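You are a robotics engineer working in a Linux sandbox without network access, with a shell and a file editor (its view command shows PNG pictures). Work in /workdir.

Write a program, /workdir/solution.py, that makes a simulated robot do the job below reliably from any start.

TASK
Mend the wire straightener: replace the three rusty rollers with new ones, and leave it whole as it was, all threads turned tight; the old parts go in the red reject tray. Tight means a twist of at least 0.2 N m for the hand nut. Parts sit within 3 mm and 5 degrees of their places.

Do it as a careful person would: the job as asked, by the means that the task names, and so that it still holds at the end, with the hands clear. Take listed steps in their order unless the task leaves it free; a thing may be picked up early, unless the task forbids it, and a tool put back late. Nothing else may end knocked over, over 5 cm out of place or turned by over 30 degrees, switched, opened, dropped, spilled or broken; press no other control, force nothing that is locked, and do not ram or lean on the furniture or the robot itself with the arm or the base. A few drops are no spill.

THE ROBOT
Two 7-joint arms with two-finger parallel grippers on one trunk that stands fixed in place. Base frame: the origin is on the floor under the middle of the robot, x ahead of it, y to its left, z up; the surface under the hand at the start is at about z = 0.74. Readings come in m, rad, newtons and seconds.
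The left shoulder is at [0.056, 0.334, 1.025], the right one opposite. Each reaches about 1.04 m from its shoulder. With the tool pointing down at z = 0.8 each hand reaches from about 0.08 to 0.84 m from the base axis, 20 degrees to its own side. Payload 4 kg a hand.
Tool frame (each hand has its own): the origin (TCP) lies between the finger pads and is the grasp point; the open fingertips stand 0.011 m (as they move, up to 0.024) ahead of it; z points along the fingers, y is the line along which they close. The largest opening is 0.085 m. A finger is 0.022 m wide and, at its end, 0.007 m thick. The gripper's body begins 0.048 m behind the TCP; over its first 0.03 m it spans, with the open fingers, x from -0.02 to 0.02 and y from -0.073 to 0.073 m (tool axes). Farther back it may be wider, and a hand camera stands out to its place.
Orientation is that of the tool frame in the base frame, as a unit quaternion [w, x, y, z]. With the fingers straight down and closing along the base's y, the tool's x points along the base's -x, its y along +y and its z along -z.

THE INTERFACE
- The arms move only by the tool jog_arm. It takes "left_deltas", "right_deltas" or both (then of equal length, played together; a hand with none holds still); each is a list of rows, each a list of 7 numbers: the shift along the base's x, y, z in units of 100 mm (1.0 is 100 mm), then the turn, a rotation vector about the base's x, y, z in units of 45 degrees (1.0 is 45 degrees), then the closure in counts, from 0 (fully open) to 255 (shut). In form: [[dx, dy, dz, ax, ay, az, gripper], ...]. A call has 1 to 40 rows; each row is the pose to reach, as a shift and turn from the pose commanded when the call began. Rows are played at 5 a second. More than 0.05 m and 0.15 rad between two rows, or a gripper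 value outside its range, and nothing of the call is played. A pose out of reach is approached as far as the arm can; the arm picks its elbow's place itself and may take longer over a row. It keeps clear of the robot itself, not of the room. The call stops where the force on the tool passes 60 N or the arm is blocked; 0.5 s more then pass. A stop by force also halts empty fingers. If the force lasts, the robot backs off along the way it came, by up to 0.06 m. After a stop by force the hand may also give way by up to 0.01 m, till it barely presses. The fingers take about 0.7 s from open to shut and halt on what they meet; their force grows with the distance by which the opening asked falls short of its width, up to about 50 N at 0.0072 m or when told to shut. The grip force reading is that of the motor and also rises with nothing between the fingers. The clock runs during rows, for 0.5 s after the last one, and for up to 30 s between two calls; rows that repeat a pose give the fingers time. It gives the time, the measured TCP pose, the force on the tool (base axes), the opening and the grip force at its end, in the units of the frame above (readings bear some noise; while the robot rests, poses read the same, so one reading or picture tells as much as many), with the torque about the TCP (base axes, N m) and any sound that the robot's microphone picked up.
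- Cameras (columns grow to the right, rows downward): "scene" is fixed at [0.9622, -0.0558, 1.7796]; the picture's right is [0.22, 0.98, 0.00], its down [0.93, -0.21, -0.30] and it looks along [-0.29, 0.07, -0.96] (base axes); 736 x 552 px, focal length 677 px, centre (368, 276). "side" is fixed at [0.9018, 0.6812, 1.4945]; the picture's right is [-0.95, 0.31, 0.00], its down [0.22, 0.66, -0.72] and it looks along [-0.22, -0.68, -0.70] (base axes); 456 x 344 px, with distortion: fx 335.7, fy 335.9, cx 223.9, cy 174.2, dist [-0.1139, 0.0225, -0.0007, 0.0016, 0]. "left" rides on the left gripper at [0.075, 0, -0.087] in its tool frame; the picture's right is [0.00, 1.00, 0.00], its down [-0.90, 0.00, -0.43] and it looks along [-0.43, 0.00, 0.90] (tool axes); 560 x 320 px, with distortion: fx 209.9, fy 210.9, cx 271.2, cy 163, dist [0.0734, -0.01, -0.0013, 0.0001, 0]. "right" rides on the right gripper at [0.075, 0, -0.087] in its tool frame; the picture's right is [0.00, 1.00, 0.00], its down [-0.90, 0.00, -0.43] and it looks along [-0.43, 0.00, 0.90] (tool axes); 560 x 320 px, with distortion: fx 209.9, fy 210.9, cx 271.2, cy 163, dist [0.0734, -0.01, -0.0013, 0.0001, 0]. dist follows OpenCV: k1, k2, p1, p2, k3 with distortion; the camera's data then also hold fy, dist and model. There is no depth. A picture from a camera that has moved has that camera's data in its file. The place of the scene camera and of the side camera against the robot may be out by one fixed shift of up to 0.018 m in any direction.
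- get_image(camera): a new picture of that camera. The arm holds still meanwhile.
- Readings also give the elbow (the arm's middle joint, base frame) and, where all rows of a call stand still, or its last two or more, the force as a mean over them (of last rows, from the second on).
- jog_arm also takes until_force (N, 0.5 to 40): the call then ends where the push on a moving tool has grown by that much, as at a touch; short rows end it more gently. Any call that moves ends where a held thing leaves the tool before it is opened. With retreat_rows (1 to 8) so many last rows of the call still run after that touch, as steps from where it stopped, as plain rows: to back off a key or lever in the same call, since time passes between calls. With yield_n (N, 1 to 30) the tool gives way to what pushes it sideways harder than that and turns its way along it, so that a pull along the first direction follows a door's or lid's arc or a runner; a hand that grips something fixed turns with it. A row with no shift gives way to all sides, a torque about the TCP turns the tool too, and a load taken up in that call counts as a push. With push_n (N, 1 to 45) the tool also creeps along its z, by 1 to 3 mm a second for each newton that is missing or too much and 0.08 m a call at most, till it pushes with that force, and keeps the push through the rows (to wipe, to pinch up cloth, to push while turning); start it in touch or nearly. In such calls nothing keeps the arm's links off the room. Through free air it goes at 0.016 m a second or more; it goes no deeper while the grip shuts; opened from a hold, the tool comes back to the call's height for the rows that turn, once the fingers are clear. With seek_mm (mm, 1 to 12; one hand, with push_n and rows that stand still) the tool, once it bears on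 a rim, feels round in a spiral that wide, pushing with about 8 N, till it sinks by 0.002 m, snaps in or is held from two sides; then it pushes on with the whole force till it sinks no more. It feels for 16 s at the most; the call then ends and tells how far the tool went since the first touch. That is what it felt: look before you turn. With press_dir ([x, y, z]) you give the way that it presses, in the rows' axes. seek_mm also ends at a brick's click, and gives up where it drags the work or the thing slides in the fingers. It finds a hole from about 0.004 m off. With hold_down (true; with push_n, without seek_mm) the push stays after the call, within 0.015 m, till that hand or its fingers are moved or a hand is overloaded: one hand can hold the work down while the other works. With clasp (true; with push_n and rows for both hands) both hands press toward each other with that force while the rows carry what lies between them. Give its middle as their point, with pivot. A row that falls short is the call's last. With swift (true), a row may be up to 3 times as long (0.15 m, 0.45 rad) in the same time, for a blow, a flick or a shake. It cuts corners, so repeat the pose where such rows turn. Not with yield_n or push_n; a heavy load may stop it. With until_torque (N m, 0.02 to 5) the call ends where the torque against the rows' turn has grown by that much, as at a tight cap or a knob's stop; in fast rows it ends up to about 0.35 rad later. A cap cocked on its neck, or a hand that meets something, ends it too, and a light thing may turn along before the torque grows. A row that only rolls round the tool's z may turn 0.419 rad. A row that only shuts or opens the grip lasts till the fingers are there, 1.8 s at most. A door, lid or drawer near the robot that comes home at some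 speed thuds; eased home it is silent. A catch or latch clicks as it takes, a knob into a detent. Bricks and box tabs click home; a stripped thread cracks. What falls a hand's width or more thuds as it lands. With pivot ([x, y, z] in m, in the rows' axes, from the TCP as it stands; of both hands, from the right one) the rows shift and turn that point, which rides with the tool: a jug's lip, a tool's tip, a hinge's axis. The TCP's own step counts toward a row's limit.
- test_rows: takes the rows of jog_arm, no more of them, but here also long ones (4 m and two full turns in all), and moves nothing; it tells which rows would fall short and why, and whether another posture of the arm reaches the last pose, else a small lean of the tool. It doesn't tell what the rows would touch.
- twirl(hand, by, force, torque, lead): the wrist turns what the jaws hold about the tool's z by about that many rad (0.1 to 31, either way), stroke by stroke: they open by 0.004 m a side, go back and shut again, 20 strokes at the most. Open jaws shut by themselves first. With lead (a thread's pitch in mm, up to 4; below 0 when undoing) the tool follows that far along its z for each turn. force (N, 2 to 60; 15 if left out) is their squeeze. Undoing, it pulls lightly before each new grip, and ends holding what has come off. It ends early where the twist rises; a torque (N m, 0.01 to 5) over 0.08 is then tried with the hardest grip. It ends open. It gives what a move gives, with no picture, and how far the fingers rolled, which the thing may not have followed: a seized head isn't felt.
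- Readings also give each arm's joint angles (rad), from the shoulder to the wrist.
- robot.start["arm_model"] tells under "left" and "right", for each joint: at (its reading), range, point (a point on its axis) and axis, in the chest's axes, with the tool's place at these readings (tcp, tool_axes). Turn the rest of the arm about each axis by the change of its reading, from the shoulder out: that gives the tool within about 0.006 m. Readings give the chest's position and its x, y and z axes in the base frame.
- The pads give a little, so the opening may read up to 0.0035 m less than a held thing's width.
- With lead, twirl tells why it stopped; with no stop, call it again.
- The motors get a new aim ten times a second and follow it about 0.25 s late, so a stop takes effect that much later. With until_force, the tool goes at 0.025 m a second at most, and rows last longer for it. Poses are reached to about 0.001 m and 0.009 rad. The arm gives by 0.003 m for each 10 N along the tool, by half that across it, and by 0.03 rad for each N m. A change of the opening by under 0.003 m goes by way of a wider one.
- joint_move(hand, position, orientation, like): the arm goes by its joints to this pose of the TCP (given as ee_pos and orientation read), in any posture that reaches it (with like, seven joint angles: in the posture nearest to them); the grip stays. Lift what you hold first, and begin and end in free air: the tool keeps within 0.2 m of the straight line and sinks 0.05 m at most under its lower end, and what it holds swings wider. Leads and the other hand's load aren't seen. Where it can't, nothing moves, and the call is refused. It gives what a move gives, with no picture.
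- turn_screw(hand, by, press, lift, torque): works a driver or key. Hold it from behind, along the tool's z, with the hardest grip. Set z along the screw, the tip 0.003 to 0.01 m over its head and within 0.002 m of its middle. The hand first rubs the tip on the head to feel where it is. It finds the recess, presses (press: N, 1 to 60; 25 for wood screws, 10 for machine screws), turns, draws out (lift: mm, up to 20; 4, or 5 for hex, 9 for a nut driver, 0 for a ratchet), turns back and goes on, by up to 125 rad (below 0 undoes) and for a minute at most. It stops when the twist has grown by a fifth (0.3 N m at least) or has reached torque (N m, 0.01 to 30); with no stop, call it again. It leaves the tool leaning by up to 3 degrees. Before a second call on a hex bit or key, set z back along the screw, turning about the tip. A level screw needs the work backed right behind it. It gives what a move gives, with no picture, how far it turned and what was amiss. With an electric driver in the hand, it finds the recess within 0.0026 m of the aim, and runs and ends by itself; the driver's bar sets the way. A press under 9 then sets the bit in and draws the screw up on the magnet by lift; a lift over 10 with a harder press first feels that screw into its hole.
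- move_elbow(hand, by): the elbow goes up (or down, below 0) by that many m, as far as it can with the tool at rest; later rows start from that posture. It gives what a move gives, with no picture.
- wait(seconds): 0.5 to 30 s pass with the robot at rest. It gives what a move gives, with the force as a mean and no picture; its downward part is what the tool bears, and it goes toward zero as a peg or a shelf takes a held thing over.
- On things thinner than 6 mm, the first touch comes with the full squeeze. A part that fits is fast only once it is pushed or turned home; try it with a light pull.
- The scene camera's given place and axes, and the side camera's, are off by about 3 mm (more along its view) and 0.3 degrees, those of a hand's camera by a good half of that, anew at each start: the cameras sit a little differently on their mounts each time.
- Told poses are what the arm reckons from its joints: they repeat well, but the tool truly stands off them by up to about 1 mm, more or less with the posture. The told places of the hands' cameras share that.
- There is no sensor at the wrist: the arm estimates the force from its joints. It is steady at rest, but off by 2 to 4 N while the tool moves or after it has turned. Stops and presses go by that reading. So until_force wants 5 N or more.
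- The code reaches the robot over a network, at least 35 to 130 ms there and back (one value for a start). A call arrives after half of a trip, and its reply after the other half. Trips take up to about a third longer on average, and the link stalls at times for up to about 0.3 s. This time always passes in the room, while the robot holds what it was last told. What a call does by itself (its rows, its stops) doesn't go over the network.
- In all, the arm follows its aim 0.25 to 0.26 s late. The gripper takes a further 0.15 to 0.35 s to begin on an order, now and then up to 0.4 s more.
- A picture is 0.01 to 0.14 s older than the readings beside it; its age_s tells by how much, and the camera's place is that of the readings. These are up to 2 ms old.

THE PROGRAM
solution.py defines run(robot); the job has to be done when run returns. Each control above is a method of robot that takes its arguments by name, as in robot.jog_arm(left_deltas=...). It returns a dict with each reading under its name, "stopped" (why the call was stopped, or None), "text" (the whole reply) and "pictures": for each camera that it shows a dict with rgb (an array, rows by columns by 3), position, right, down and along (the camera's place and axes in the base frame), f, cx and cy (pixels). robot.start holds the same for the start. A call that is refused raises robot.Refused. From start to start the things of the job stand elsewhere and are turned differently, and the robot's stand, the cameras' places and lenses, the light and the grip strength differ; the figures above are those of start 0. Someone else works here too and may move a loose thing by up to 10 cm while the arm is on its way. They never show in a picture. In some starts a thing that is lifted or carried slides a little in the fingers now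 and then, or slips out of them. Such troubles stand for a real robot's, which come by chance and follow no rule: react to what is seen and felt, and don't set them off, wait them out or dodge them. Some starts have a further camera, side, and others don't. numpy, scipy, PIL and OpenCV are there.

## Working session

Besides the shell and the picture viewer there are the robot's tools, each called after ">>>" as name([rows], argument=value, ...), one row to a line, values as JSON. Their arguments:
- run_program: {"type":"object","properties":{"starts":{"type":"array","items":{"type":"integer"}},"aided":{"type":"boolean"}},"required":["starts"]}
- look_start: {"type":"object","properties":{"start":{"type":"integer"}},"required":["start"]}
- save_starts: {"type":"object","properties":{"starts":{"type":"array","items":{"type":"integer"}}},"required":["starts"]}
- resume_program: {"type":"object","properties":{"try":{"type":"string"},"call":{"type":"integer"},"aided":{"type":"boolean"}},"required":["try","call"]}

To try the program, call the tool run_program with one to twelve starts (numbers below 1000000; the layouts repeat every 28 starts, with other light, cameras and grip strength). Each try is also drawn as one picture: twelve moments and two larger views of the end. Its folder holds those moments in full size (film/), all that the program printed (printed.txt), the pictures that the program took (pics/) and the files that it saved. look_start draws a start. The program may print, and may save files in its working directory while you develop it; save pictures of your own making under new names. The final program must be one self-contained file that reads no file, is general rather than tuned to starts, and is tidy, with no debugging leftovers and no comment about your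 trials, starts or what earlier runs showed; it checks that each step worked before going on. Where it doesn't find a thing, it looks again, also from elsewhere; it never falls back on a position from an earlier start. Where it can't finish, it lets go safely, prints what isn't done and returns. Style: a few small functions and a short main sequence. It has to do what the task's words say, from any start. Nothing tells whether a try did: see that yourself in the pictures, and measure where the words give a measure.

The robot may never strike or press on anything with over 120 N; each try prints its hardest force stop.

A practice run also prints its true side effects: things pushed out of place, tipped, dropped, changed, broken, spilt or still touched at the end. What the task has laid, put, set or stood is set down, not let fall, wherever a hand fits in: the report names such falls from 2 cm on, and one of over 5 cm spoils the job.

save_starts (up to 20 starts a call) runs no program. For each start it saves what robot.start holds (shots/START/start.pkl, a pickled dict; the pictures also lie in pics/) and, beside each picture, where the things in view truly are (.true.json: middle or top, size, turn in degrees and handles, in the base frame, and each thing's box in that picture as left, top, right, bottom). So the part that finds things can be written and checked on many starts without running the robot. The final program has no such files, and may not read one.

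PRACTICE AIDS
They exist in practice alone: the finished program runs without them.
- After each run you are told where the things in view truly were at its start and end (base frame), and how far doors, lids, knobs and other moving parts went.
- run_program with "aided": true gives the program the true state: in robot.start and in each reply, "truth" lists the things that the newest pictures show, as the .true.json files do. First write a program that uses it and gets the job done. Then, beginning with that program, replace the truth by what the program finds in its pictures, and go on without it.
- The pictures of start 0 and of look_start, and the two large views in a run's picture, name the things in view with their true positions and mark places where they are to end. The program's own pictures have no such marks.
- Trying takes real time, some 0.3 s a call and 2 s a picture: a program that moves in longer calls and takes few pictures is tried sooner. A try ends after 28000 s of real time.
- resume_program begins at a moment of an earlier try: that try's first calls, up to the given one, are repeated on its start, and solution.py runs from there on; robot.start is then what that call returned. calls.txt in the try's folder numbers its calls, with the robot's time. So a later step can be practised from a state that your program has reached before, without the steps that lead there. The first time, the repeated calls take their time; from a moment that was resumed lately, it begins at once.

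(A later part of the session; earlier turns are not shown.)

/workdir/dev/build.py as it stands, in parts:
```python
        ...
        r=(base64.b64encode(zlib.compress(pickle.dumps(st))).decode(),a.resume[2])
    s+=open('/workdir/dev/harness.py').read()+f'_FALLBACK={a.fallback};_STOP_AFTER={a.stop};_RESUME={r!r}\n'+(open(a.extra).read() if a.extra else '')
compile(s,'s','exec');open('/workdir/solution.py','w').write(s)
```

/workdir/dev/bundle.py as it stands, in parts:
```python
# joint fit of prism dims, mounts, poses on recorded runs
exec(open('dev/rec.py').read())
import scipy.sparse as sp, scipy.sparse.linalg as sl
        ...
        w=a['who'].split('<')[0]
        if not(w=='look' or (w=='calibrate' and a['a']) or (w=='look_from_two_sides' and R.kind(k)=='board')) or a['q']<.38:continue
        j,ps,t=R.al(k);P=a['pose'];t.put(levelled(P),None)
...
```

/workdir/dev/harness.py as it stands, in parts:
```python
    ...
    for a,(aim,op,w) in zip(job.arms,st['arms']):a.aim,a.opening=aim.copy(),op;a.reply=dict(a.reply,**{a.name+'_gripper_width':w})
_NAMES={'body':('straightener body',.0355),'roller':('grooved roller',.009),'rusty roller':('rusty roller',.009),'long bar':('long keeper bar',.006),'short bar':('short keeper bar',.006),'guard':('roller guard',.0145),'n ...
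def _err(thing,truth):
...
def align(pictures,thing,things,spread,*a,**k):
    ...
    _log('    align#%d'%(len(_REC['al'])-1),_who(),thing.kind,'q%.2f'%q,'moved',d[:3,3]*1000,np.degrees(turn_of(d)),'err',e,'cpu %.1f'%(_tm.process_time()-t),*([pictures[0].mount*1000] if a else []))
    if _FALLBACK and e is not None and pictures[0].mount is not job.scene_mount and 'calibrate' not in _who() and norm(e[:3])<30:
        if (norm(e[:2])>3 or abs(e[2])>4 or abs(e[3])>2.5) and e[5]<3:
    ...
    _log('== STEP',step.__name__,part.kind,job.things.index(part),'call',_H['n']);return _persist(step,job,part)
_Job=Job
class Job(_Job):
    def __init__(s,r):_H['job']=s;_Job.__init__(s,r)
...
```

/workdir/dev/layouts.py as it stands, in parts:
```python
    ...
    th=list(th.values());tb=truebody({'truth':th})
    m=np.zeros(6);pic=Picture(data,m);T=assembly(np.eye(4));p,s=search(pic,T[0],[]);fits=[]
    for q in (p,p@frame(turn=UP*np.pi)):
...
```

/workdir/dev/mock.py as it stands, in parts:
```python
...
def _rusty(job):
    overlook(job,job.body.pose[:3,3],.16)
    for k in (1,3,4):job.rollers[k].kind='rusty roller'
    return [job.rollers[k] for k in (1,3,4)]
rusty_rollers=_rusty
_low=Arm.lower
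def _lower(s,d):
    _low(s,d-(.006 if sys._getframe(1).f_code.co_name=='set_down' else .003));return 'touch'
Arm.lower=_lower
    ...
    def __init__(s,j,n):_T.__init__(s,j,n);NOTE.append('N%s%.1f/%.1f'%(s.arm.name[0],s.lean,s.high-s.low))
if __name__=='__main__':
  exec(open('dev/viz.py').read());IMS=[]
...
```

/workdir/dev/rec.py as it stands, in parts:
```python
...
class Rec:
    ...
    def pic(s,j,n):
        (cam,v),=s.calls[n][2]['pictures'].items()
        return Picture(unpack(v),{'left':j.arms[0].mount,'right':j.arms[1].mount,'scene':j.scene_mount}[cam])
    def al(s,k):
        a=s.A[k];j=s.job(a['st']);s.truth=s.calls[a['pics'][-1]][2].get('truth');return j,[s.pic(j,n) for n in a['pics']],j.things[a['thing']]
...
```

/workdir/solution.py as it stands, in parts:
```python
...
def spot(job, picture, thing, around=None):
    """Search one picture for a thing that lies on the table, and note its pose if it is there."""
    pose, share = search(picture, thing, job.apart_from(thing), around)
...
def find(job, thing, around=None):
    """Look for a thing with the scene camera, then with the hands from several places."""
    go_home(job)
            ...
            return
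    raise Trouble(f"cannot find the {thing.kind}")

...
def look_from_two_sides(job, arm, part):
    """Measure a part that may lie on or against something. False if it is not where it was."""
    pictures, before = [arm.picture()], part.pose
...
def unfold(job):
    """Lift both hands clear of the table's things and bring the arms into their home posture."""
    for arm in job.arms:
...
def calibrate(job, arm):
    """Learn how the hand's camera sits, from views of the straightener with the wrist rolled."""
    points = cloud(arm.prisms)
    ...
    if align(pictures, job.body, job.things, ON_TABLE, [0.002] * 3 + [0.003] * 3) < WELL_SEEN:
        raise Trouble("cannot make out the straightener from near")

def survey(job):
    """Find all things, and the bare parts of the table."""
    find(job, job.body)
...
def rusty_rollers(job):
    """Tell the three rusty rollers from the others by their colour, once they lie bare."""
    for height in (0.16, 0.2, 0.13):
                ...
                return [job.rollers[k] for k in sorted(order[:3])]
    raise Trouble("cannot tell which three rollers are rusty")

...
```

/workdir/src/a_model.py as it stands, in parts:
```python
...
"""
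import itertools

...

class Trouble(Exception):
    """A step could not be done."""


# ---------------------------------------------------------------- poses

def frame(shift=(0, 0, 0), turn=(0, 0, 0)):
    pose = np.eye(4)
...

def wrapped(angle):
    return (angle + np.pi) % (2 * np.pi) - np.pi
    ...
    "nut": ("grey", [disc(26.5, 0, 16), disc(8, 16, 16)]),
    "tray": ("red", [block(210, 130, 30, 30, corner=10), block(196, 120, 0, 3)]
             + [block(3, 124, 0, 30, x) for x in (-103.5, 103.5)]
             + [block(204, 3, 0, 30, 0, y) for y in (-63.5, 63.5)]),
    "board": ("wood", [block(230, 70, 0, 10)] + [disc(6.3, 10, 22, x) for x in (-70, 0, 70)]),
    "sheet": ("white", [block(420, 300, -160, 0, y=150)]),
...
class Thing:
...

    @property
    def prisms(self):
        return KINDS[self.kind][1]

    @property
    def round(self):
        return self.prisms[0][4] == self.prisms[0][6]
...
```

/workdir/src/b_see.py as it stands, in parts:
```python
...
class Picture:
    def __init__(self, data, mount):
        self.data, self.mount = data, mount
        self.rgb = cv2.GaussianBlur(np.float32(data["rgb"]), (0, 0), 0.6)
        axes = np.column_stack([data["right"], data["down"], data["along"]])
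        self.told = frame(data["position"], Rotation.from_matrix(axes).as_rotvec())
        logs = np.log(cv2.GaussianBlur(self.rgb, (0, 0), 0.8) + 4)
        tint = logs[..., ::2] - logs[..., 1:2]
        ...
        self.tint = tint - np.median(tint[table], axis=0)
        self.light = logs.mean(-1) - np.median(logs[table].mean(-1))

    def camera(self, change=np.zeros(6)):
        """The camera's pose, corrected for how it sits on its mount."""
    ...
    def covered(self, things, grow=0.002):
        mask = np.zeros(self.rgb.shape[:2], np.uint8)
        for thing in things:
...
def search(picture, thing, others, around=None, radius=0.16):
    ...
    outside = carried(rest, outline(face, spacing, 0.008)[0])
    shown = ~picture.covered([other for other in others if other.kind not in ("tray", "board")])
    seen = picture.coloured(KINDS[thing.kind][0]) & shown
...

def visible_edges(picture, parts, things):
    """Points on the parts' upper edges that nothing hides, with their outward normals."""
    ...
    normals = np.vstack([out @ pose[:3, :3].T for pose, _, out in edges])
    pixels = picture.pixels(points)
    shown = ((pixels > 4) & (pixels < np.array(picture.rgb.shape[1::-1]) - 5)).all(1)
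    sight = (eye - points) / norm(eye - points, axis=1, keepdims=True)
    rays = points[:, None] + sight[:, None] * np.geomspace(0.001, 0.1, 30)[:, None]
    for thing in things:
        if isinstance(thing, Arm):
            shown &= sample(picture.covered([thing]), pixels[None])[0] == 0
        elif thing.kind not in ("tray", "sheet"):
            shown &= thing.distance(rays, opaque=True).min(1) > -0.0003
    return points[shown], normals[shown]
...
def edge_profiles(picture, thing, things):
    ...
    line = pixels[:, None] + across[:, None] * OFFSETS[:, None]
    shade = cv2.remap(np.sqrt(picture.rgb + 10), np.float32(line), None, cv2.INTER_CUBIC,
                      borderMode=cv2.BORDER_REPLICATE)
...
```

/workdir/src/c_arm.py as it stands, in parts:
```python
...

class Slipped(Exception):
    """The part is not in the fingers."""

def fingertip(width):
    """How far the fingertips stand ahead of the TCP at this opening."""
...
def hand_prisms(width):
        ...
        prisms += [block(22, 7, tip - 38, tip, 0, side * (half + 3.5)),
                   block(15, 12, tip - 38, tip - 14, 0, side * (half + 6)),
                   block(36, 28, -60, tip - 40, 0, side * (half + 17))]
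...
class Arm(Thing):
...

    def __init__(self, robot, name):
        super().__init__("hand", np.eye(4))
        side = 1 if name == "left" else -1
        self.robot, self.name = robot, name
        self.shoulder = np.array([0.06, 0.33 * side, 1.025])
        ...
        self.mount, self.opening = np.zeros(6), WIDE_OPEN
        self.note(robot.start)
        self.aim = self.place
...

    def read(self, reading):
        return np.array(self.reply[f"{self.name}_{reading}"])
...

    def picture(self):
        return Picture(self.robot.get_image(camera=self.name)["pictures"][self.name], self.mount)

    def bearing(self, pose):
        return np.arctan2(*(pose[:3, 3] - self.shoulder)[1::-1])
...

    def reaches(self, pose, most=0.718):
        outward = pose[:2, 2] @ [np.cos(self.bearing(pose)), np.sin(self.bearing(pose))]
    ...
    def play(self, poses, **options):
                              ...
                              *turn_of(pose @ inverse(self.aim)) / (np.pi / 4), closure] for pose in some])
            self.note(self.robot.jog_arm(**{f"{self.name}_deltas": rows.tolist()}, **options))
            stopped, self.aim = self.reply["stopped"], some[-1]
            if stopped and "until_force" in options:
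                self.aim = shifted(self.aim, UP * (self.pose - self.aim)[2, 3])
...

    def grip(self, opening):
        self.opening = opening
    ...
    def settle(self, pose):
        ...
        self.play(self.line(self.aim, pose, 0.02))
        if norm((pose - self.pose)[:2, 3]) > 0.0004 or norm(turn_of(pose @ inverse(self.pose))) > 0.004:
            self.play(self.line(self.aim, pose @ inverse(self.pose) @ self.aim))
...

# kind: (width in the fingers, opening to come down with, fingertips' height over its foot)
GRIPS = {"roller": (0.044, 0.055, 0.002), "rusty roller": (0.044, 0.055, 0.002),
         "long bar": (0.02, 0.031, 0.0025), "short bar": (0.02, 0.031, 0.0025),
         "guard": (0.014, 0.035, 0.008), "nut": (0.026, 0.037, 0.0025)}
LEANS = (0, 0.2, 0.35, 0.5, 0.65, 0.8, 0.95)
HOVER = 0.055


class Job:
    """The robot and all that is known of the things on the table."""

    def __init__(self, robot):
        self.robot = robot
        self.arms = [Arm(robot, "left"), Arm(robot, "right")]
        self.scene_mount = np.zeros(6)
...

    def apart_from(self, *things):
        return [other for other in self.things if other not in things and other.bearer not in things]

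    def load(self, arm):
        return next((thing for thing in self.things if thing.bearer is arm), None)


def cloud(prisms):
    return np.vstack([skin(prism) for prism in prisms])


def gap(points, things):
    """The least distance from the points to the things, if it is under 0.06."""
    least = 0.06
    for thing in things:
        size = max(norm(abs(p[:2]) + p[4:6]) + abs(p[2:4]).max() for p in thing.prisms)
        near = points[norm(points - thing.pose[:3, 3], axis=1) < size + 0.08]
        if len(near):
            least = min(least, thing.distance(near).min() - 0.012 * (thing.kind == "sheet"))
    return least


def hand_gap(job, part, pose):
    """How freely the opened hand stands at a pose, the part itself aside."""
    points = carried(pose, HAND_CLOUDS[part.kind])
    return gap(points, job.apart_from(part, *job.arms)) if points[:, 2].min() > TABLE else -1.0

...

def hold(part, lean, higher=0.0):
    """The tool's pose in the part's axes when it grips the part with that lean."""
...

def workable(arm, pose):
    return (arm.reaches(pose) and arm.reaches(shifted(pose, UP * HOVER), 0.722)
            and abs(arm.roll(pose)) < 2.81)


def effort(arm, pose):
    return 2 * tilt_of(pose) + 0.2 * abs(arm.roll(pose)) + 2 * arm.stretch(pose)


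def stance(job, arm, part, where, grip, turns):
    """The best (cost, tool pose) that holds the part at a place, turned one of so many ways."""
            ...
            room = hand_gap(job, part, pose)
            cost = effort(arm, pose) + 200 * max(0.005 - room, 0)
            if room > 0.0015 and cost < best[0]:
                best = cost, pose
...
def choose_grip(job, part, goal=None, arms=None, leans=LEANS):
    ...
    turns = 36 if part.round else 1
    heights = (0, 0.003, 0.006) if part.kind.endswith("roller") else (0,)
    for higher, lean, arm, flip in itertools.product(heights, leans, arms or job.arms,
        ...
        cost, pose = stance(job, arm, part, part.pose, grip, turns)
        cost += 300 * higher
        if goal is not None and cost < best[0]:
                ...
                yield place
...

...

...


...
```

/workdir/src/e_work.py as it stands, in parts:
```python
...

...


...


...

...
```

View /workdir/v/a.png

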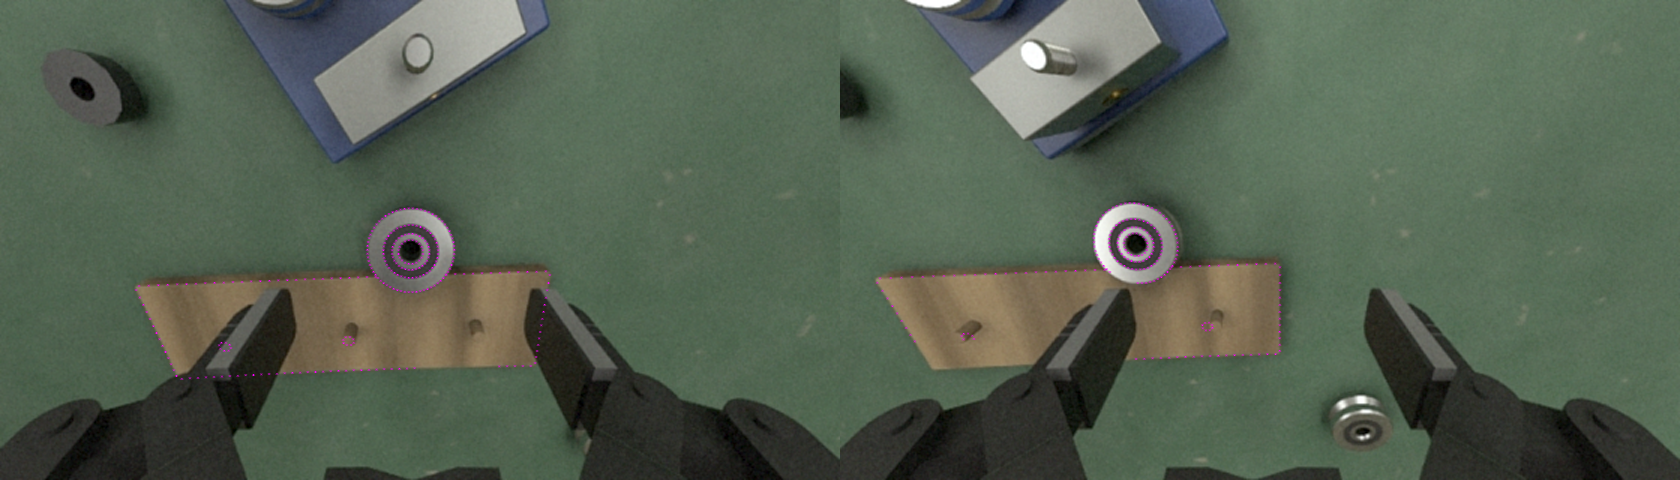

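```bash
cd /workdir; python3 - <<'EOF'
exec(open('dev/sub.py').read())
sub(A,('disc(6.3, 10, 22, x)','disc(8, 10, 21, x)'),('block(196, 120, 0, 3)','block(199, 122, 0, 2)'),
('''class Trouble(Exception):
    """A step could not be done."""
''','''class Trouble(Exception):
    """A step could not be done."""


class Slipped(Trouble):
    """The part is not in the fingers."""
'''),
('''def wrapped(angle):''','''def levelled(pose):
    return frame([*pose[:2, 3], TABLE], UP * np.arctan2(pose[1, 0], pose[0, 0]))


def wrapped(angle):'''),
('''    @property
    def pose(self):''','''    @property
    def middle(self):
        return UP * self.prisms[0][2:4].mean()

    @property
    def pose(self):'''))
open(A,'a').write('''def cloud(prisms):
    return np.vstack([skin(prism) for prism in prisms])


def distances(points, things):
    """The distance from each point to the nearest of the things, up to 0.06."""
    least = np.full(points.shape[:-1], 0.06)
    for thing in things:
        size = max(norm(abs(p[:2]) + p[4:6]) + abs(p[2:4]).max() for p in thing.prisms)
        near = norm(points - thing.pose[:3, 3], axis=-1) < size + 0.08
        if near.any():
            margin = 0.012 * (thing.kind == "sheet")
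            least[near] = np.minimum(least[near], thing.distance(points[near]) - margin)
    return least


def gap(points, things):
    return distances(points, things).min()
''')
sub(B,('''    def __init__(self, data, mount):
''','''    """A picture with its camera. Its part that the hands do not hide is marked as clear."""

    def __init__(self, data, mount, hands):
'''),
('''        self.rgb = cv2.GaussianBlur(np.float32(data["rgb"]), (0, 0), 0.6)
''','''        rgb = cv2.GaussianBlur(np.float32(data["rgb"]), (0, 0), 0.6)
        self.shade = np.sqrt(rgb + 10)
'''),('cv2.GaussianBlur(self.rgb, (0, 0), 0.8)','cv2.GaussianBlur(rgb, (0, 0), 0.8)'),
('''np.median(logs[table].mean(-1))
''','''np.median(logs[table].mean(-1))
        self.clear = ~self.covered(hands)
'''),('np.zeros(self.rgb.shape[:2]','np.zeros(self.shade.shape[:2]'),
('''    shown = ~picture.covered([other for other in others if other.kind not in ("tray", "board")])''',
 '''    shown = picture.clear & ~picture.covered(t for t in others if t.kind not in ("tray", "board"))'''),
(('    pixels = picture.pixels(points)\n    shown =','    sight = (eye'),'''    shown = sample(picture.clear, picture.pixels(points[None]))[0] == 1
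'''),
(('        if isinstance(thing, Arm):','            shown &= thing.distance'),'''        if thing.kind not in ("hand", "tray", "sheet"):
'''),
('cv2.remap(np.sqrt(picture.rgb + 10),','cv2.remap(picture.shade,'),
('def visible_edges(','''def search_fallen(pictures, part, others, around):
    """The pose near a point, at any height and slant, that best fits the part's colour and edges."""
    hull = RNG.permutation(skin(part.prisms[0], -0.002) - part.middle)[:40] * [1, 1, 0.8]
    rims = np.concatenate([outline(prism, prism[5] / 2) for prism in part.prisms if prism[5] < 0.03], 1)
    edges, normals = RNG.permutation(rims, axis=1)[:, :60]
    layers = [np.dstack([picture.coloured(KINDS[part.kind][0]) & picture.clear, picture.clear])
              for picture in pictures]

    def coloured(points):
        seen, known = sum(sample(layer, picture.pixels(points)).mean(1)
                          for layer, picture in zip(layers, pictures)).T
        return seen / np.maximum(known, 1.5)

    def placed(poses, points):
        return points @ Rotation.from_quat(poses[:, 3:]).inv().as_matrix() + poses[:, None, :3]

    def score(poses, width):
        sides = [placed(poses, edges - part.middle + side * normals) for side in (-width, width)]
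        steps = np.array([norm(np.subtract(*(sample(picture.shade, picture.pixels(side)) for side in sides)),
                               axis=-1) for picture in pictures]) ** 2
        body = placed(poses, hull)
        sunk = (distances(body[:, :16], others) < 0) | (body[:, :16, 2] < TABLE)
        return coloured(body) + (steps / (steps + 0.5)).mean((0, 2)) - 2 * sunk.mean(1)

    middles = RNG.uniform([-0.14, -0.14, 0.005], [0.14, 0.14, 0.095], (30000, 3)) + [*around[:2], TABLE]
    for scatter in (0.008, 0.004):
        likely = coloured(middles[:, None] + RNG.normal(size=(8, 3)) * part.prisms[0][5] / 3) ** 4
        likely = likely * (distances(middles, others) > -0.004) + 1e-9
        middles = RNG.normal(RNG.choice(middles, 15000, p=likely / likely.sum()), scatter)
    angles = RNG.normal(size=(15000, 3)) * [9, 0.25 if part.round else 0.1, 0.25]
    angles[::4, 2] = np.pi / 2
    poses = np.hstack([middles, Rotation.from_euler("ZYX", angles).as_quat()])
    for scatter in 0.8 ** np.arange(12):
        width = 0.001 + 0.001 * scatter
        poses = poses[np.argsort(-score(poses, width))[:int(5 + 200 * scatter ** 2)]]
        steps = RNG.normal(size=(len(poses), 16, 7)) * np.repeat([0.003, 0.0015 / part.prisms[0][4]], [3, 4])
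        trials = poses[:, None] + scatter * steps * np.sign(np.arange(16))[:, None]
        poses = trials[np.arange(len(poses)), score(trials.reshape(-1, 7), width).reshape(-1, 16).argmax(1)]
    best = poses[score(poses, width).argmax()]
    return frame(best[:3], Rotation.from_quat(best[3:]).as_rotvec()) @ frame(-part.middle)


def visible_edges('''))
sub(C,(('class Slipped','def fingertip'),''),
('block(15, 12, tip - 38, tip - 14, 0, side * (half + 6))','block(15, 13, tip - 38, tip - 8.5, 0, side * (half + 6.5))'),
('''    def __init__(self, robot, name):''','''    def __init__(self, job, name):'''),
('self.robot, self.name = robot, name','self.job, self.name = job, name'),('self.note(robot.start)','self.note(job.robot.start)'),
(('    def picture(self):','    def bearing'),'''    def picture(self):
        return self.job.picture(self.name, self.mount)

'''),
('''    def read(self, reading):''','''    @property
    def load(self):
        return next((thing for thing in self.job.things if thing.bearer is self), None)

    def read(self, reading):'''),
('most=0.718','most=0.725'),
(('            self.note(self.robot.jog_arm','    def grip(self'),'''            self.note(self.job.robot.jog_arm(**{f"{self.name}_deltas": rows.tolist()}, **options))
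            stopped, self.aim = self.reply["stopped"], some[-1]
            give = 0.002 + 0.0008 * norm(self.read("force"))
            if stopped and "until_force" in options:
                self.aim = min(self.line(poses[0], self.aim, 0.0003), key=lambda p: norm(p - self.pose))
            elif stopped or "push_n" in options or norm((self.pose - self.aim)[:3, 3]) > give:
                self.aim = self.pose
            if self.load and abs(self.read("gripper_width") - GRIPS[self.load.kind][0]) > 0.005:
                self.load.put(self.load.pose, None)
                raise Slipped("a part slipped from the fingers")
            if stopped:
                return stopped
        return None

'''),
('''        if norm((pose - self.pose)[:2, 3]) > 0.0004 or norm(turn_of(pose @ inverse(self.pose))) > 0.004:''',
 '''        if norm((pose - self.pose)[:3, 3]) > 0.001 or norm(turn_of(pose @ inverse(self.pose))) > 0.008:'''),
(('# kind: (width in the fingers','class Job'),'''# kind: (width in the fingers, opening to come down with, fingertips' height over its foot)
GRIPS = {"roller": (0.044, 0.053, 0.002), "rusty roller": (0.044, 0.053, 0.002),
         "long bar": (0.02, 0.031, 0.0025), "short bar": (0.02, 0.031, 0.0025),
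         "guard": (0.014, 0.035, 0.008), "nut": (0.026, 0.037, 0.0025)}
HAND_CLOUDS = {kind: cloud(hand_prisms(grip[1])) for kind, grip in GRIPS.items()}
LEANS = (0, 0.2, 0.35, 0.5, 0.65, 0.8, 0.95, 1.1)
HOVER = 0.05


'''),
('[Arm(robot, "left"), Arm(robot, "right")]','[Arm(self, "left"), Arm(self, "right")]'),
(('    def apart_from(self','def hold(part'),'''    def apart_from(self, *things):
        return [other for other in self.things if other not in things and other.bearer not in things]

    def lying(self, *but):
        """All things that are not a hand or in one, but for those given and what they bear."""
        return self.apart_from(*self.arms, *but)

    def picture(self, camera="scene", mount=None):
        data = self.robot.get_image(camera=camera)["pictures"][camera]
        return Picture(data, self.scene_mount if mount is None else mount, self.arms)


def hand_gap(job, part, pose):
    """How freely the opened hand stands at a pose, the part itself aside."""
    points = carried(pose, HAND_CLOUDS[part.kind])
    return gap(points, job.lying(part)) if points[:, 2].min() > TABLE - 0.002 else -1.0


'''),
(('def workable(','def stance('),'''def workable(arm, pose):
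    return arm.reaches(pose) and arm.reaches(shifted(pose, UP * HOVER)) and abs(arm.roll(pose)) < 2.81


def effort(arm, pose):
    stretch, roll = arm.stretch(shifted(pose, UP * HOVER)), abs(arm.roll(pose))
    return 2 * tilt_of(pose) + 0.2 * roll + 5 * max(roll - 2.5, 0) + 2 * stretch + 40 * max(stretch - 0.705, 0)


'''),
('if room > 0.0015 and cost < best[0]:','if room > -0.002 and cost < best[0]:'),
('cost = effort(arm, pose) + 200 * max(0.005 - room, 0)','cost = effort(arm, pose) + (300 * max(0.005 - room, 0)) ** 2'),
('(0, 0.003, 0.006) if','(0, 0.003, 0.006, 0.009) if'),('cost += 300 * higher','cost += 200 * higher'),
('gap(points, job.apart_from(part, *job.arms)) > room','gap(points, job.lying(part)) > room'),
('+ UP * 0.008, job.apart_from(*job.arms))','+ UP * 0.008, job.lying(part))'),
('load, others = job.load(arm), job.apart_from(arm)','load, others = arm.load, job.apart_from(arm)'),
('arm.reaches(pose, 0.728)','arm.reaches(pose, 0.73)'),
('            check_grip(job, arm)\n            if stopped','            if stopped'),
(('def check_grip(','def go_home'),''))
EOF
cat > src/d_find.py <<'EOF'
# ---------------------------------------------------------------- finding

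# How far a pose may be out before a look: three shifts and three turns, in the thing's axes.
ON_TABLE = (0.005, 0.005, 0.0005, 0.003, 0.003, 0.03)
ON_SEAT = (0.001, 0.001, 0.002, 0.01, 0.01, 0.005)
ASKEW = (0.004, 0.004, 0.005, 0.2, 0.2, 0.03)
IN_HAND = (0.003, 0.0005, 0.003, 0.005, 0.06, 0.006)
WELL_SEEN = 0.58


def views(job, arm, point, distance, rolls):
    """Poses, one for each roll of the wrist, in which the hand points at the point from afar."""
    hand, options = cloud(hand_prisms(WIDE_OPEN)), itertools.product(LEANS + (-0.2,), (0, 0.05, 0.1, 0.2))
    stands = [frame(point, UP * arm.bearing(frame(point))) @ tool((0, 0, 0), 0, lean)
              @ frame(-UP * (distance + more))
              for lean, more in sorted(options, key=lambda option: abs(option[0]) + 5 * option[1])]
    for stand in stands:
        poses = [stand @ frame(turn=-UP * roll) for roll in rolls]
        if arm.reaches(stand, 0.715) and all(gap(carried(p, hand), job.lying()) > 0.02 for p in poses):
            return poses[::1 if arm.roll(arm.aim) < 0 else -1]
    return []


def photograph(job, point, distance, rolls=(-1.7, 0, 1.7), arms=None):
    """Pictures of a point from several sides, by the nearer hand that gets there."""
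    for arm in sorted(arms or job.arms, key=lambda arm: norm(arm.pose[:3, 3] - point) + bool(arm.load)):
        pictures = []
        for pose in views(job, arm, point, distance, rolls):
            arm.opening = 0 if arm.load else WIDE_OPEN
            travel(job, arm, pose)
            pictures.append(arm.picture())
        if pictures:
            return pictures
    return []


def spot(job, picture, thing, around=None):
    """Search one picture for a thing that lies on the table, and note its pose if it is there."""
    pose, share = search(picture, thing, job.lying(thing), around)
    if share < (0.75 if thing.round else 0.55):
        return False
    if pose[:3, 0] @ thing.pose[:3, 0] < 0 and thing is not job.sheet:
        pose = pose @ frame(turn=UP * np.pi)
    if thing is job.body:
        fits = []
        for slide, turn in itertools.product((-0.018, 0, 0.018), (0, np.pi)):
            thing.put(pose @ frame([slide, 0, 0], UP * turn), None)
            fits.append((align([picture], thing, job.things, ON_TABLE), thing.pose))
        pose = max(fits, key=lambda fit: fit[0])[1]
    thing.put(pose, None)
    return True


def find(job, thing, around=None):
    """Look for a thing with the scene camera, then with the hands from several places."""
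    if any(arm.load for arm in job.arms) and spot(job, job.picture(), thing, around):
        return
    go_home(job)
    if spot(job, job.picture(), thing, around):
        return
    sweep = [np.array([x, y, TABLE]) for y in (0.35, 0, -0.35) for x in (0.55, 0.85)]
    for point in ([] if around is None else [around]) + sweep:
        if any(spot(job, picture, thing) for picture in photograph(job, point, 0.25, [0])):
            return
    raise Trouble(f"cannot find the {thing.kind}")


def find_fallen(job, part):
    """Look from several sides for a part that may lie on or against other things."""
    last = point = carried(part.pose, part.middle)
    for radius in (0.15, 0.3, 1.0):
        part.put(levelled(frame(point)), None)
        pictures = photograph(job, part.pose[:3, 3] + UP * 0.03, 0.13)
        if pictures:
            part.put(search_fallen(pictures, part, job.lying(part), point), None)
            if align(pictures, part, job.things, np.multiply(ASKEW, 0.4)) > WELL_SEEN:
                return
        go_home(job)
        point = search(job.picture(), part, job.lying(part), last, radius)[0][:3, 3]
    find(job, part)


def notice_changes(job):
    """Find anew each thing in whose place the scene camera shows bare table."""
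    picture = job.picture()
    for thing in job.lying(job.sheet):
        rim = carried(thing.pose, outline(thing.prisms[0], 0.005, -0.006)[0])
        if thing.bearer is None and sample(picture.coloured("table"), picture.pixels(rim[None])).mean() > 0.3:
            spot(job, picture, thing, thing.pose[:3, 3])


def look(job, picture, thing):
    """Measure a thing on the table in a hand's picture. False if it is not where it was."""
    before = thing.pose
    thing.put(levelled(before), None)
    if align([picture], thing, job.things, ON_TABLE) > WELL_SEEN + 0.12 * (thing is job.body):
        return norm((thing.pose - before)[:2, 3]) < 0.02
    thing.put(before, None)
    if thing.kind in GRIPS:
        find_fallen(job, thing)
    else:
        find(job, thing, before[:3, 3])
    return False


def look_round(job, arm, part):
    """Measure a part that may lie on or against something. False if it is not where it was."""
    pictures = photograph(job, carried(part.pose, part.middle), 0.09, arms=[arm]) or [arm.picture()]
    for thing in (job.body, job.board):
        before = thing.pose
        if align(pictures, thing, job.things, ON_TABLE) < WELL_SEEN:
            thing.put(before, None)
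    if align(pictures, part, job.things, ASKEW) > WELL_SEEN:
        return True
    find_fallen(job, part)
    return False


def unfold(job):
    """Lift both hands clear of the table's things and bring the arms into their home posture."""
    for arm in job.arms:
        arm.rise(1.12 - arm.pose[2, 3], 0.04)
    for arm in job.arms:
        turn = np.roll(Rotation.from_rotvec(turn_of(arm.home)).as_quat(), 1)
        arm.note(job.robot.joint_move(hand=arm.name, position=arm.home[:3, 3].tolist(),
                                      orientation=turn.tolist(), like=[-0.7, 0.2, 0, 1.5, 0, 1, 0.9]))
        arm.aim = arm.home


def calibrate(job, arm):
    """Learn how the hand's camera sits, from views of the straightener with the wrist rolled."""
    for _ in range(3):
        pictures = photograph(job, job.body.pose[:3, 3], 0.15, arms=[arm])
        if pictures:
            align(pictures, job.body, job.things, (0.008, 0.008, 0, 0, 0, 0.02))
            if align(pictures, job.body, job.things, ON_TABLE, [0.002] * 3 + [0.004] * 3) > 0.7:
                return
        arm.mount[:] = 0
        find(job, job.body)
    raise Trouble("cannot make out the straightener from near")


def survey(job):
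    """Find all things, and the bare parts of the table."""
    find(job, job.body)
    find(job, job.sheet)
    for arm in job.arms:
        calibrate(job, arm)
    go_home(job)
    pictures = [job.picture()] + [arm.picture() for arm in job.arms]
    align(pictures[:1], job.body, job.things, np.zeros(6), [0.01] * 3 + [0.003] * 3)
    for thing in [job.sheet, job.tray, job.board] + job.spares:
        if not spot(job, pictures[0], thing):
            find(job, thing)
    ground = np.insert(GRID, 2, TABLE, axis=-1)
    bare = sum(sample(picture.coloured("table"), picture.pixels(ground)) for picture in pictures)
    bare = cv2.morphologyEx(np.uint8(bare > 0.5), cv2.MORPH_CLOSE, np.ones((5, 5)))
    job.bare = cv2.erode(bare, np.ones((9, 9)))


def rusty_rollers(job):
    """Tell the three rusty rollers from the others by their colour, once they lie bare."""
    ring = outline(disc(36, 18, 18), 0.003)[0]
    for distance in (0.16, 0.2, 0.13):
        pictures = photograph(job, job.body.pose[:3, 3], distance)
        if pictures and look(job, pictures[-1], job.body):
            rings = np.array([carried(roller.pose, ring) for roller in job.rollers])
            redness = np.max([np.median(sample(picture.tint[..., 0] * picture.clear, picture.pixels(rings)), 1)
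                              for picture in pictures], axis=0)
            order = np.argsort(-redness)
            if redness[order[2]] - redness[order[3]] > 0.12:
                for k in order[:3]:
                    job.rollers[k].kind = "rusty roller"
                return [job.rollers[k] for k in order[:3]]
    raise Trouble("cannot tell which three rollers are rusty")
EOF
python3 - <<'EOF'
exec(open('/workdir/dev/sub.py').read())
sub(E,(('def lies_clear','# ---------------------------------------------------------------- nuts'),'''def lies_clear(job, part):
    return tilt_of(part.pose) < 0.3 and gap(carried(part.pose, cloud(part.prisms)), job.lying(part)) > 0.006


def reach_for(job, part, goal, arms, leans):
    """Hover over the part and measure it, following it if it has moved. Gives arm, pose and grip."""
    for _ in range(5):
        _, arm, pose, grip = choose_grip(job, part, goal, arms, leans)
        if arm is None:
            return None, None, None
        if part.bearer or lies_clear(job, part):
            arm.opening = WIDE_OPEN
            travel(job, arm, shifted(pose, UP * HOVER))
            stays = look(job, arm.picture(), part.bearer or part)
        else:
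            stays = look_round(job, arm, part)
        if stays:
            _, arm, pose, grip = choose_grip(job, part, goal, [arm], leans)
            if arm:
                return arm, pose, grip
    raise Trouble(f"cannot get a clear view of the {part.kind}")


def take(job, part, goal=None, arms=None, leans=LEANS):
    """Pick the part up so that it can go to the goal, by way of the table if need be."""
    for _ in range(3):
        arm, pose, grip = reach_for(job, part, goal, arms, leans)
        direct = arm is not None and tilt_of(part.pose) < 0.1
        if arm is None:
            arm, pose, grip = reach_for(job, part, None, None, LEANS)
        if arm is None:
            break
        lift = 0.02 if lies_clear(job, part) else ENTRY[part.kind] + 0.015
        arm.opening = GRIPS[part.kind][1]
        travel(job, arm, shifted(pose, 0.035 * (UP - pose[2, 1] * pose[:3, 1])))
        arm.play(arm.line(arm.aim, pose, 0.005), until_force=15)
        arm.grip(0)
        part.put(pose @ inverse(grip), arm)
        part.place[1, 3] = 0
        arm.rise(lift, 0.01)
        if direct:
            return arm
        set_down(job, arm, part, None)
    raise Trouble(f"no hand can take the {part.kind}")


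def let_go(job, arm, part, pose, bearer):
    """Open, draw back and look. True if the part is seen where it was meant to stay."""
    part.put(pose, bearer)
    arm.grip(GRIPS[part.kind][1])
    arm.rise(HOVER)
    arm.grip(WIDE_OPEN)
    picture, meant = arm.picture(), part.place
    if bearer is not job.body:
        return align([picture], part, job.things, ON_TABLE) > WELL_SEEN
    look(job, picture, job.body)
    seen = align([picture], part, job.things, ON_SEAT)
    part.place, error = meant, inverse(meant) @ part.place
    return seen > WELL_SEEN and norm(error[:3, 3]) < 0.003 and tilt_of(error) < 0.05


def carry_over(job, arm, part, places, height):
    """Carry the part to hover over the first of the places where the hand has room."""
    for place in places:
        pose = stance(job, arm, part, place, inverse(part.place), 36 if part.round else 1)[1]
        if pose is not None:
            travel(job, arm, shifted(pose, UP * height))
            return pose @ part.place
    raise Trouble(f"no room to put the {part.kind}")


def set_down(job, arm, part, tray):
    """Set the held part down in the tray, or on a bare place of the table."""
    for attempt in range(5):
        notice_changes(job)
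        places = tray_places(job, part) if tray else free_places(job, part, arm, inverse(part.place))
        place = carry_over(job, arm, part, itertools.islice(places, attempt // 2, None), 0.04 if tray else 0.02)
        picture = arm.picture()
        align([picture], part, job.things, IN_HAND)
        if tray and not look(job, picture, tray):
            continue
        arm.play(arm.line(arm.aim, shifted(place, UP * 0.02) @ inverse(part.place), 0.02))
        if arm.lower(0.032) and part.pose[2, 3] < place[2, 3] + 0.005:
            if not let_go(job, arm, part, place, tray):
                raise Slipped(f"the {part.kind} is not where it was put")
            return
        arm.rise(0.03)
    raise Trouble(f"cannot set the {part.kind} down")


def slide_on(job, arm, part, seat):
    """Lower the held part, which hovers over a seat of the body, onto it. True if it went home."""
    picture = arm.picture()
    align([picture], part, job.things, IN_HAND)
    if not look(job, picture, job.body):
        return False
    goal = job.body.pose @ seat
    arm.settle(shifted(goal, UP * (ENTRY[part.kind] + 0.004)) @ inverse(part.place))
    for feel_round in (False, False, True):
        if feel_round:
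            arm.play([arm.aim] * 2, push_n=8, seek_mm=3, press_dir=[0, 0, -1])
        else:
            arm.lower(max(part.pose[2, 3] - goal[2, 3], 0) + 0.003)
        if part.pose[2, 3] < goal[2, 3] + 0.002:
            return True
    arm.rise(goal[2, 3] + HOVER - part.pose[2, 3])
    return False


def lay_aside(job, part):
    for leans in (LEANS, LEANS[2:], LEANS[4:]):
        options = [choose_grip(job, part, None, [arm], leans) for arm in job.arms]
        for _, arm, _, grip in sorted(options, key=lambda option: option[0]):
            if arm and next(free_places(job, part, arm, grip), None) is not None:
                return set_down(job, take(job, part, None, [arm], leans), part, None)
    raise Trouble(f"no hand can lay the {part.kind} aside")


def reject(job, part):
    goal = min(itertools.islice(tray_places(job, part), 0, 9, 3), default=None,
               key=lambda place: choose_grip(job, part, place)[0])
    set_down(job, take(job, part, goal), part, job.tray)


def refit(job, part):
    arm = take(job, part, job.body.pose @ part.seat)
    for _ in range(3):
        place = carry_over(job, arm, part, [job.body.pose @ part.seat], ENTRY[part.kind] + 0.02)
        if slide_on(job, arm, part, inverse(job.body.pose) @ place):
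            if not let_go(job, arm, part, job.body.pose @ part.seat, job.body):
                raise Slipped(f"the {part.kind} is not on its seat")
            return
    raise Trouble(f"the {part.kind} does not go onto its seat")


'''),
('TIGHT = 0.42             # N m','TIGHT = 0.5              # N m'),
('(0, 0.35, 0.5, 0.65), job.arms','LEANS[:6], job.arms'),
('''        return workable(self.arm, pose) and hand_gap''','''        return (workable(self.arm, pose) and self.arm.reaches(pose, 0.715)
                and hand_gap'''),('self.nut, pose) > 0.0015','self.nut, pose) > 0.0015)'),
('< LIGHT_GRIP + 0.0007','< max(min(opening, LIGHT_GRIP), 0.02) + 0.0007'),
('if len(felt) > 3 and','if len(felt) > 5 and'),
(('def unscrew(job',None),'''def unscrew(job, nut):
    if nut.bearer is None:
        return lay_aside(job, nut)
    turner = Turner(job, nut)
    arm, opening = turner.arm, GRIPS["nut"][1]
    arm.opening = WIDE_OPEN
    travel(job, arm, shifted(turner.pose(turner.roll), UP * HOVER))
    if not look(job, arm.picture(), job.body):
        raise Trouble("the straightener has moved")
    arm.opening = opening
    arm.play(arm.line(arm.aim, turner.pose(turner.roll), 0.005), until_force=15)
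    for _ in range(int(1.5 * THREAD / (turner.high - turner.low)) + 1):
        turner.turn(turner.low, opening)
        turner.turn(turner.high, 0)
        if turner.height > 0.85 * THREAD * RISE_PER_RAD and turner.comes_off():
            nut.put(arm.pose @ inverse(hold(nut, turner.lean)), arm)
            arm.rise(0.015)
            return set_down(job, arm, nut, None)
    raise Trouble("the nut does not come off")


def screw_on(job, nut):
    if nut.bearer:
        unscrew(job, nut)
    turner = Turner(job, nut)
    arm, opening = take(job, nut, None, [turner.arm], [turner.lean]), GRIPS["nut"][1]
    turner.height = THREAD * RISE_PER_RAD
    for _ in range(3):
        travel(job, arm, shifted(turner.pose(turner.roll), UP * 0.025))
        if slide_on(job, arm, nut, inverse(job.body.pose) @ turner.place(turner.roll)):
            break
    else:
        raise Trouble("the nut does not go onto its stud")
    nut.put(job.body.pose @ nut.seat, job.body)
    arm.grip(opening)
    arm.settle(turner.pose(turner.roll))
    for _ in range(int(1.5 * THREAD / (turner.high - turner.low)) + 2):
        turner.turn(turner.low, LIGHT_GRIP)
        if turner.height == 0 and turner.tighten():
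            if let_go(job, arm, nut, nut.pose, job.body):
                return
            break
        turner.turn(turner.high, opening)
    raise Trouble("the nut does not go tight on its seat")


# ---------------------------------------------------------------- the job

def empty_hands(job):
    """Set down whatever is held, and draw the open hands back."""
    for arm in job.arms:
        if arm.load:
            set_down(job, arm, arm.load, None)
        elif arm.opening < WIDE_OPEN:
            arm.grip(min(max(arm.opening, arm.read("gripper_width") + 0.008), WIDE_OPEN))
            arm.rise(np.clip(TABLE + 0.14 - arm.pose[2, 3], 0, 0.03))


def persist(step, job, part):
    """Do a step, and do it anew if it did not work out or the part left the fingers."""
    failure = None
    for _ in range(6):
        try:
            empty_hands(job)
            if isinstance(failure, Slipped):
                find_fallen(job, part)
            notice_changes(job)
            return step(job, part)
        except Trouble as trouble:
            failure = trouble
    raise failure


def take_apart(job):
    for nut in job.nuts:
        persist(unscrew, job, nut)
    for part in [job.guard] + job.bars:
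        persist(lay_aside, job, part)


def swap_rollers(job):
    """The rusty rollers come out easiest first; their seats are filled in the opposite order."""
    rusty, spares, seats = rusty_rollers(job), list(job.spares), []
    while rusty:
        rusty.sort(key=lambda old: -choose_grip(job, old)[0])
        seats.append(rusty[-1].seat)
        persist(reject, job, rusty.pop())
    for seat in reversed(seats):
        spares.sort(key=lambda new: -choose_grip(job, new, job.body.pose @ seat)[0])
        spares[-1].seat = seat
        persist(refit, job, spares.pop())


def put_together(job):
    for part in job.bars + [job.guard]:
        persist(refit, job, part)
    for nut in job.nuts:
        persist(screw_on, job, nut)


def give_up(job):
    """Let go of anything held, low over whatever bears it, and take the hands away."""
    with contextlib.suppress(Trouble, job.robot.Refused):
        empty_hands(job)
    with contextlib.suppress(Trouble, job.robot.Refused):
        for arm in job.arms:
            if arm.load:
                arm.lower(arm.load.pose[2, 3] - TABLE + 0.01)
                let_go(job, arm, arm.load, arm.load.pose, None)
        go_home(job)


def run(robot):
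    job = Job(robot)
    steps = [unfold, survey, take_apart, swap_rollers, put_together, go_home]
    for done, step in enumerate(steps):
        try:
            step(job)
        except (Trouble, robot.Refused) as trouble:
            give_up(job)
            print(f"Stopped: {trouble}. Not done:", ", ".join(s.__name__ for s in steps[done:]))
            return
    print("The rollers are replaced and the straightener is whole and tight.")
'''),('        self.roll = self.low\n','        self.roll = (self.low + self.high) / 2\n'))
sub(A,('import itertools','import contextlib\nimport itertools'))
sub('/workdir/dev/rec.py',("'scene':j.scene_mount}[cam])","'scene':j.scene_mount}[cam],s.hands(n))"),
("    def al(s,k):","""    def hands(s,n):
        j=Job(s);r=next(c[2] for c in s.calls[n::-1]+[(0,0,s.start)] if c[2] and 'left_ee_pos' in c[2])
        for a in j.arms:a.note(r)
        return j.arms
    def al(s,k):"""))
sub('/workdir/dev/mock.py',("overlook(job,job.body.pose[:3,3],.16)","photograph(job,job.body.pose[:3,3],.16)"),("(.006 if sys","(.012 if sys"),("rusty_rollers=_rusty","rusty_rollers=_rusty;notice_changes=lambda j:0"),
("if __name__","_eh=empty_hands\ndef empty_hands(j):\n    f=sys._getframe(1).f_locals.get('failure')\n    if f:NOTE.append('<<%s>>'%f)\n    _eh(j)\nif __name__"))
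sub('/workdir/dev/harness.py',("_Job=Job\n","_eh=empty_hands\ndef empty_hands(j):\n    f=_sys._getframe(1).f_locals.get('failure')\n    if f:_log('== RETRY STEP',repr(f));_save()\n    _eh(j)\n_Job=Job\n"))
sub('/workdir/dev/layouts.py',('Picture(data,m)','Picture(data,m,[])'))
EOF
cat > t.py <<'EOF'
exec(open('dev/rec.py').read())
from collections import defaultdict
G=defaultdict(list);W=defaultdict(list);rg=np.random.default_rng(1)
for R in recs('008_*'):
  M=[np.zeros(6),np.zeros(6)];BP=None
  for k,a in enumerate(R.A):
    w=a['who'].split('<')[0]
    if w in('spot','survey','look_from_two_sides') or (w=='calibrate' and not a['a']):continue
    a['st']['mounts'][:2]=M;j,p,t=R.al(k)
    if w=='calibrate':q=align(p,t,j.things,ON_TABLE,[.002]*3+[.004]*3);M=[x.mount for x in j.arms]
    elif w=='sits_right':
        j.body.put(BP,None);m=t.place;q=align(p,t,j.things,ON_SEAT);e=inverse(m)@t.place;G['seatoff '+t.kind].append([q,*e[:3,3]*1000,np.degrees(tilt_of(e))])
        t.place=shifted(m,UP*.007);q2=align(p,t,j.things,ON_SEAT);e=inverse(m)@t.place;continue
    else:q=align(p,t,j.things,ON_TABLE if w=='look' else IN_HAND)
    if t is j.body:BP=t.pose
    e=_err(t,R.truth);G[(w if w in('look','calibrate') else 'hand')+' '+t.kind].append([q,*(e[:4] if e is not None else [0,0,(t.pose[2,3]-TABLE)*1000,0])])
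    if w=='look':
        P=t.pose
        for _ in range(1 if t is j.body else 3):
            an=rg.uniform(0,7) if rg.random()<.6 else np.pi*rg.integers(2);d=rg.uniform(.025,.1);t.put(P@frame([d*np.cos(an),d*np.sin(an),0]),None);q=align(p,t,j.things,ON_TABLE)
            if norm((t.pose-P)[:3,3])>.004:W[t.kind].append(q)
for k,v in sorted(G.items()):v=np.array(v);print(k,len(v),'q %.2f-%.2f'%(v[:,0].min(),v[:,0].max()),'mean',v[:,1:].mean(0),'max',abs(v[:,1:]).max(0))
for k,v in W.items():print('wrong',k,np.sort(v)[-8:])
EOF
OMP_NUM_THREADS=1 python3 dev/mock.py 1 9 27 20 > /tmp/m1 2>&1 & OMP_NUM_THREADS=1 python3 t.py; wait; cat /tmp/m1
```

```text
calibrate body 8 q 0.77-0.82 mean [-0.3   0.12  0.78  0.42] max [0.9  1.05 1.5  0.59]
hand guard 5 q 0.59-0.66 mean [-0.31 -0.37  1.07  0.31] max [0.9  3.53 3.16 0.52]
hand long bar 5 q 0.75-0.91 mean [-0.27  0.52  0.05  0.36] max [0.61 1.5  1.54 0.51]
hand nut 10 q 0.80-0.95 mean [-0.41  0.13  0.48  0.  ] max [1.72 1.72 2.18 0.  ]
hand roller 6 q 0.72-0.92 mean [ 0.24 -0.26  0.7   0.  ] max [1.11 0.86 1.91 0.  ]
hand rusty roller 6 q 0.75-0.80 mean [-0.04  0.13  0.92  0.  ] max [0.88 0.71 1.28 0.  ]
hand short bar 5 q 0.78-0.91 mean [-0.24  0.41  0.57  0.24] max [0.78 1.   1.42 0.51]
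look body 54 q 0.74-0.94 mean [-0.31  0.44  0.75  0.42] max [1.22 1.35 1.68 0.62]
look guard 1 q 0.74-0.74 mean [0.35 0.18 1.07 0.48] max [0.35 0.18 1.07 0.48]
look long bar 1 q 0.89-0.89 mean [0.36 0.51 0.69 0.52] max [0.36 0.51 0.69 0.52]
look nut 2 q 0.84-0.86 mean [-1.25 -0.12  0.07  0.  ] max [1.61 0.17 0.08 0.  ]
look roller 7 q 0.88-0.93 mean [-0.57 -0.19 -0.41  0.  ] max [1.29 1.1  0.61 0.  ]
look short bar 1 q 0.84-0.84 mean [-0.12  0.95  0.66  0.43] max [0.12 0.95 0.66 0.43]
look tray 6 q 0.42-0.80 mean [ 0.    0.   -0.11  0.  ] max [0.   0.   2.23 0.  ]
seatoff guard 1 q 0.64-0.64 mean [ 0.15 -0.01  0.19  0.88] max [0.15 0.01 0.19 0.88]
seatoff long bar 1 q 0.83-0.83 mean [ 0.06 -0.17  0.4   0.52] max [0.06 0.17 0.4  0.52]
seatoff nut 2 q 0.82-0.85 mean [-0.14  0.    0.2   0.11] max [0.3  0.23 0.55 0.17]
seatoff roller 5 q 0.91-0.95 mean [ 0.11  0.04 -0.2   0.14] max [0.17 0.39 0.83 0.25]
seatoff short bar 1 q 0.84-0.84 mean [ 0.35 -0.07  0.25  0.22] max [0.35 0.07 0.25 0.22]
wrong body [0.59 0.66 0.67 0.67 0.68 0.74 0.8  0.84]
wrong tray [0.49 0.53 0.54 0.57 0.61 0.71 0.77 0.79]
wrong roller [0.33 0.34 0.36 0.38 0.39 0.39 0.41 0.43]
wrong long bar [0.42 0.62 0.85]
wrong short bar [0.26 0.29 0.35]
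wrong guard [0.22 0.24 0.6 ]
wrong nut [0.09 0.12 0.16 0.19 0.27 0.36]
1    set_down(job, take(job, part, goal), part, job.tray)
                  ~~~~^^^^^^^^^^^^^^^^^
  File "/workdir/dev/mock.py", line 65, in take
    arm=_take(job,part,*a,**k);NOTE.append('%s:%s%.1f'%(part.kind[:2],arm.name[0],tilt_of(arm.pose)) if tilt_of(arm.pose)>.1 else part.kind[:2]);return arm
  File "src/e_work.py", line 39, in take
    lift = 0.02 if lies_clear(job, part) else ENTRY[part.kind] + 0.015
                                              ~~~~~^^^^^^^^^^^
KeyError: 'rusty roller'

   sim 296 grip 117 calls 114 pics 30 cpu 38 Nr0.0/5.6 Nl0.0/5.6 gu lo sh
9    set_down(job, take(job, part, goal), part, job.tray)
                  ~~~~^^^^^^^^^^^^^^^^^
  File "/workdir/dev/mock.py", line 65, in take
    arm=_take(job,part,*a,**k);NOTE.append('%s:%s%.1f'%(part.kind[:2],arm.name[0],tilt_of(arm.pose)) if tilt_of(arm.pose)>.1 else part.kind[:2]);return arm
  File "src/e_work.py", line 39, in take
    lift = 0.02 if lies_clear(job, part) else ENTRY[part.kind] + 0.015
                                              ~~~~~^^^^^^^^^^^
KeyError: 'rusty roller'

   sim 366 grip 151 calls 150 pics 30 cpu 32 Nr0.5/2.2 Nr0.0/5.6 gu lo sh
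27    set_down(job, take(job, part, goal), part, job.tray)
                  ~~~~^^^^^^^^^^^^^^^^^
  File "/workdir/dev/mock.py", line 65, in take
    arm=_take(job,part,*a,**k);NOTE.append('%s:%s%.1f'%(part.kind[:2],arm.name[0],tilt_of(arm.pose)) if tilt_of(arm.pose)>.1 else part.kind[:2]);return arm
  File "src/e_work.py", line 39, in take
    lift = 0.02 if lies_clear(job, part) else ENTRY[part.kind] + 0.015
                                              ~~~~~^^^^^^^^^^^
KeyError: 'rusty roller'

   sim 301 grip 116 calls 116 pics 30 cpu 32 Nl0.0/5.6 Nr0.0/5.6 gu lo sh
20    set_down(job, take(job, part, goal), part, job.tray)
                  ~~~~^^^^^^^^^^^^^^^^^
  File "/workdir/dev/mock.py", line 65, in take
    arm=_take(job,part,*a,**k);NOTE.append('%s:%s%.1f'%(part.kind[:2],arm.name[0],tilt_of(arm.pose)) if tilt_of(arm.pose)>.1 else part.kind[:2]);return arm
  File "src/e_work.py", line 39, in take
    lift = 0.02 if lies_clear(job, part) else ENTRY[part.kind] + 0.015
                                              ~~~~~^^^^^^^^^^^
KeyError: 'rusty roller'

   sim 299 grip 115 calls 116 pics 30 cpu 28 Nl0.0/5.6 Nr0.0/5.6 gu lo:l0.2 sh
```

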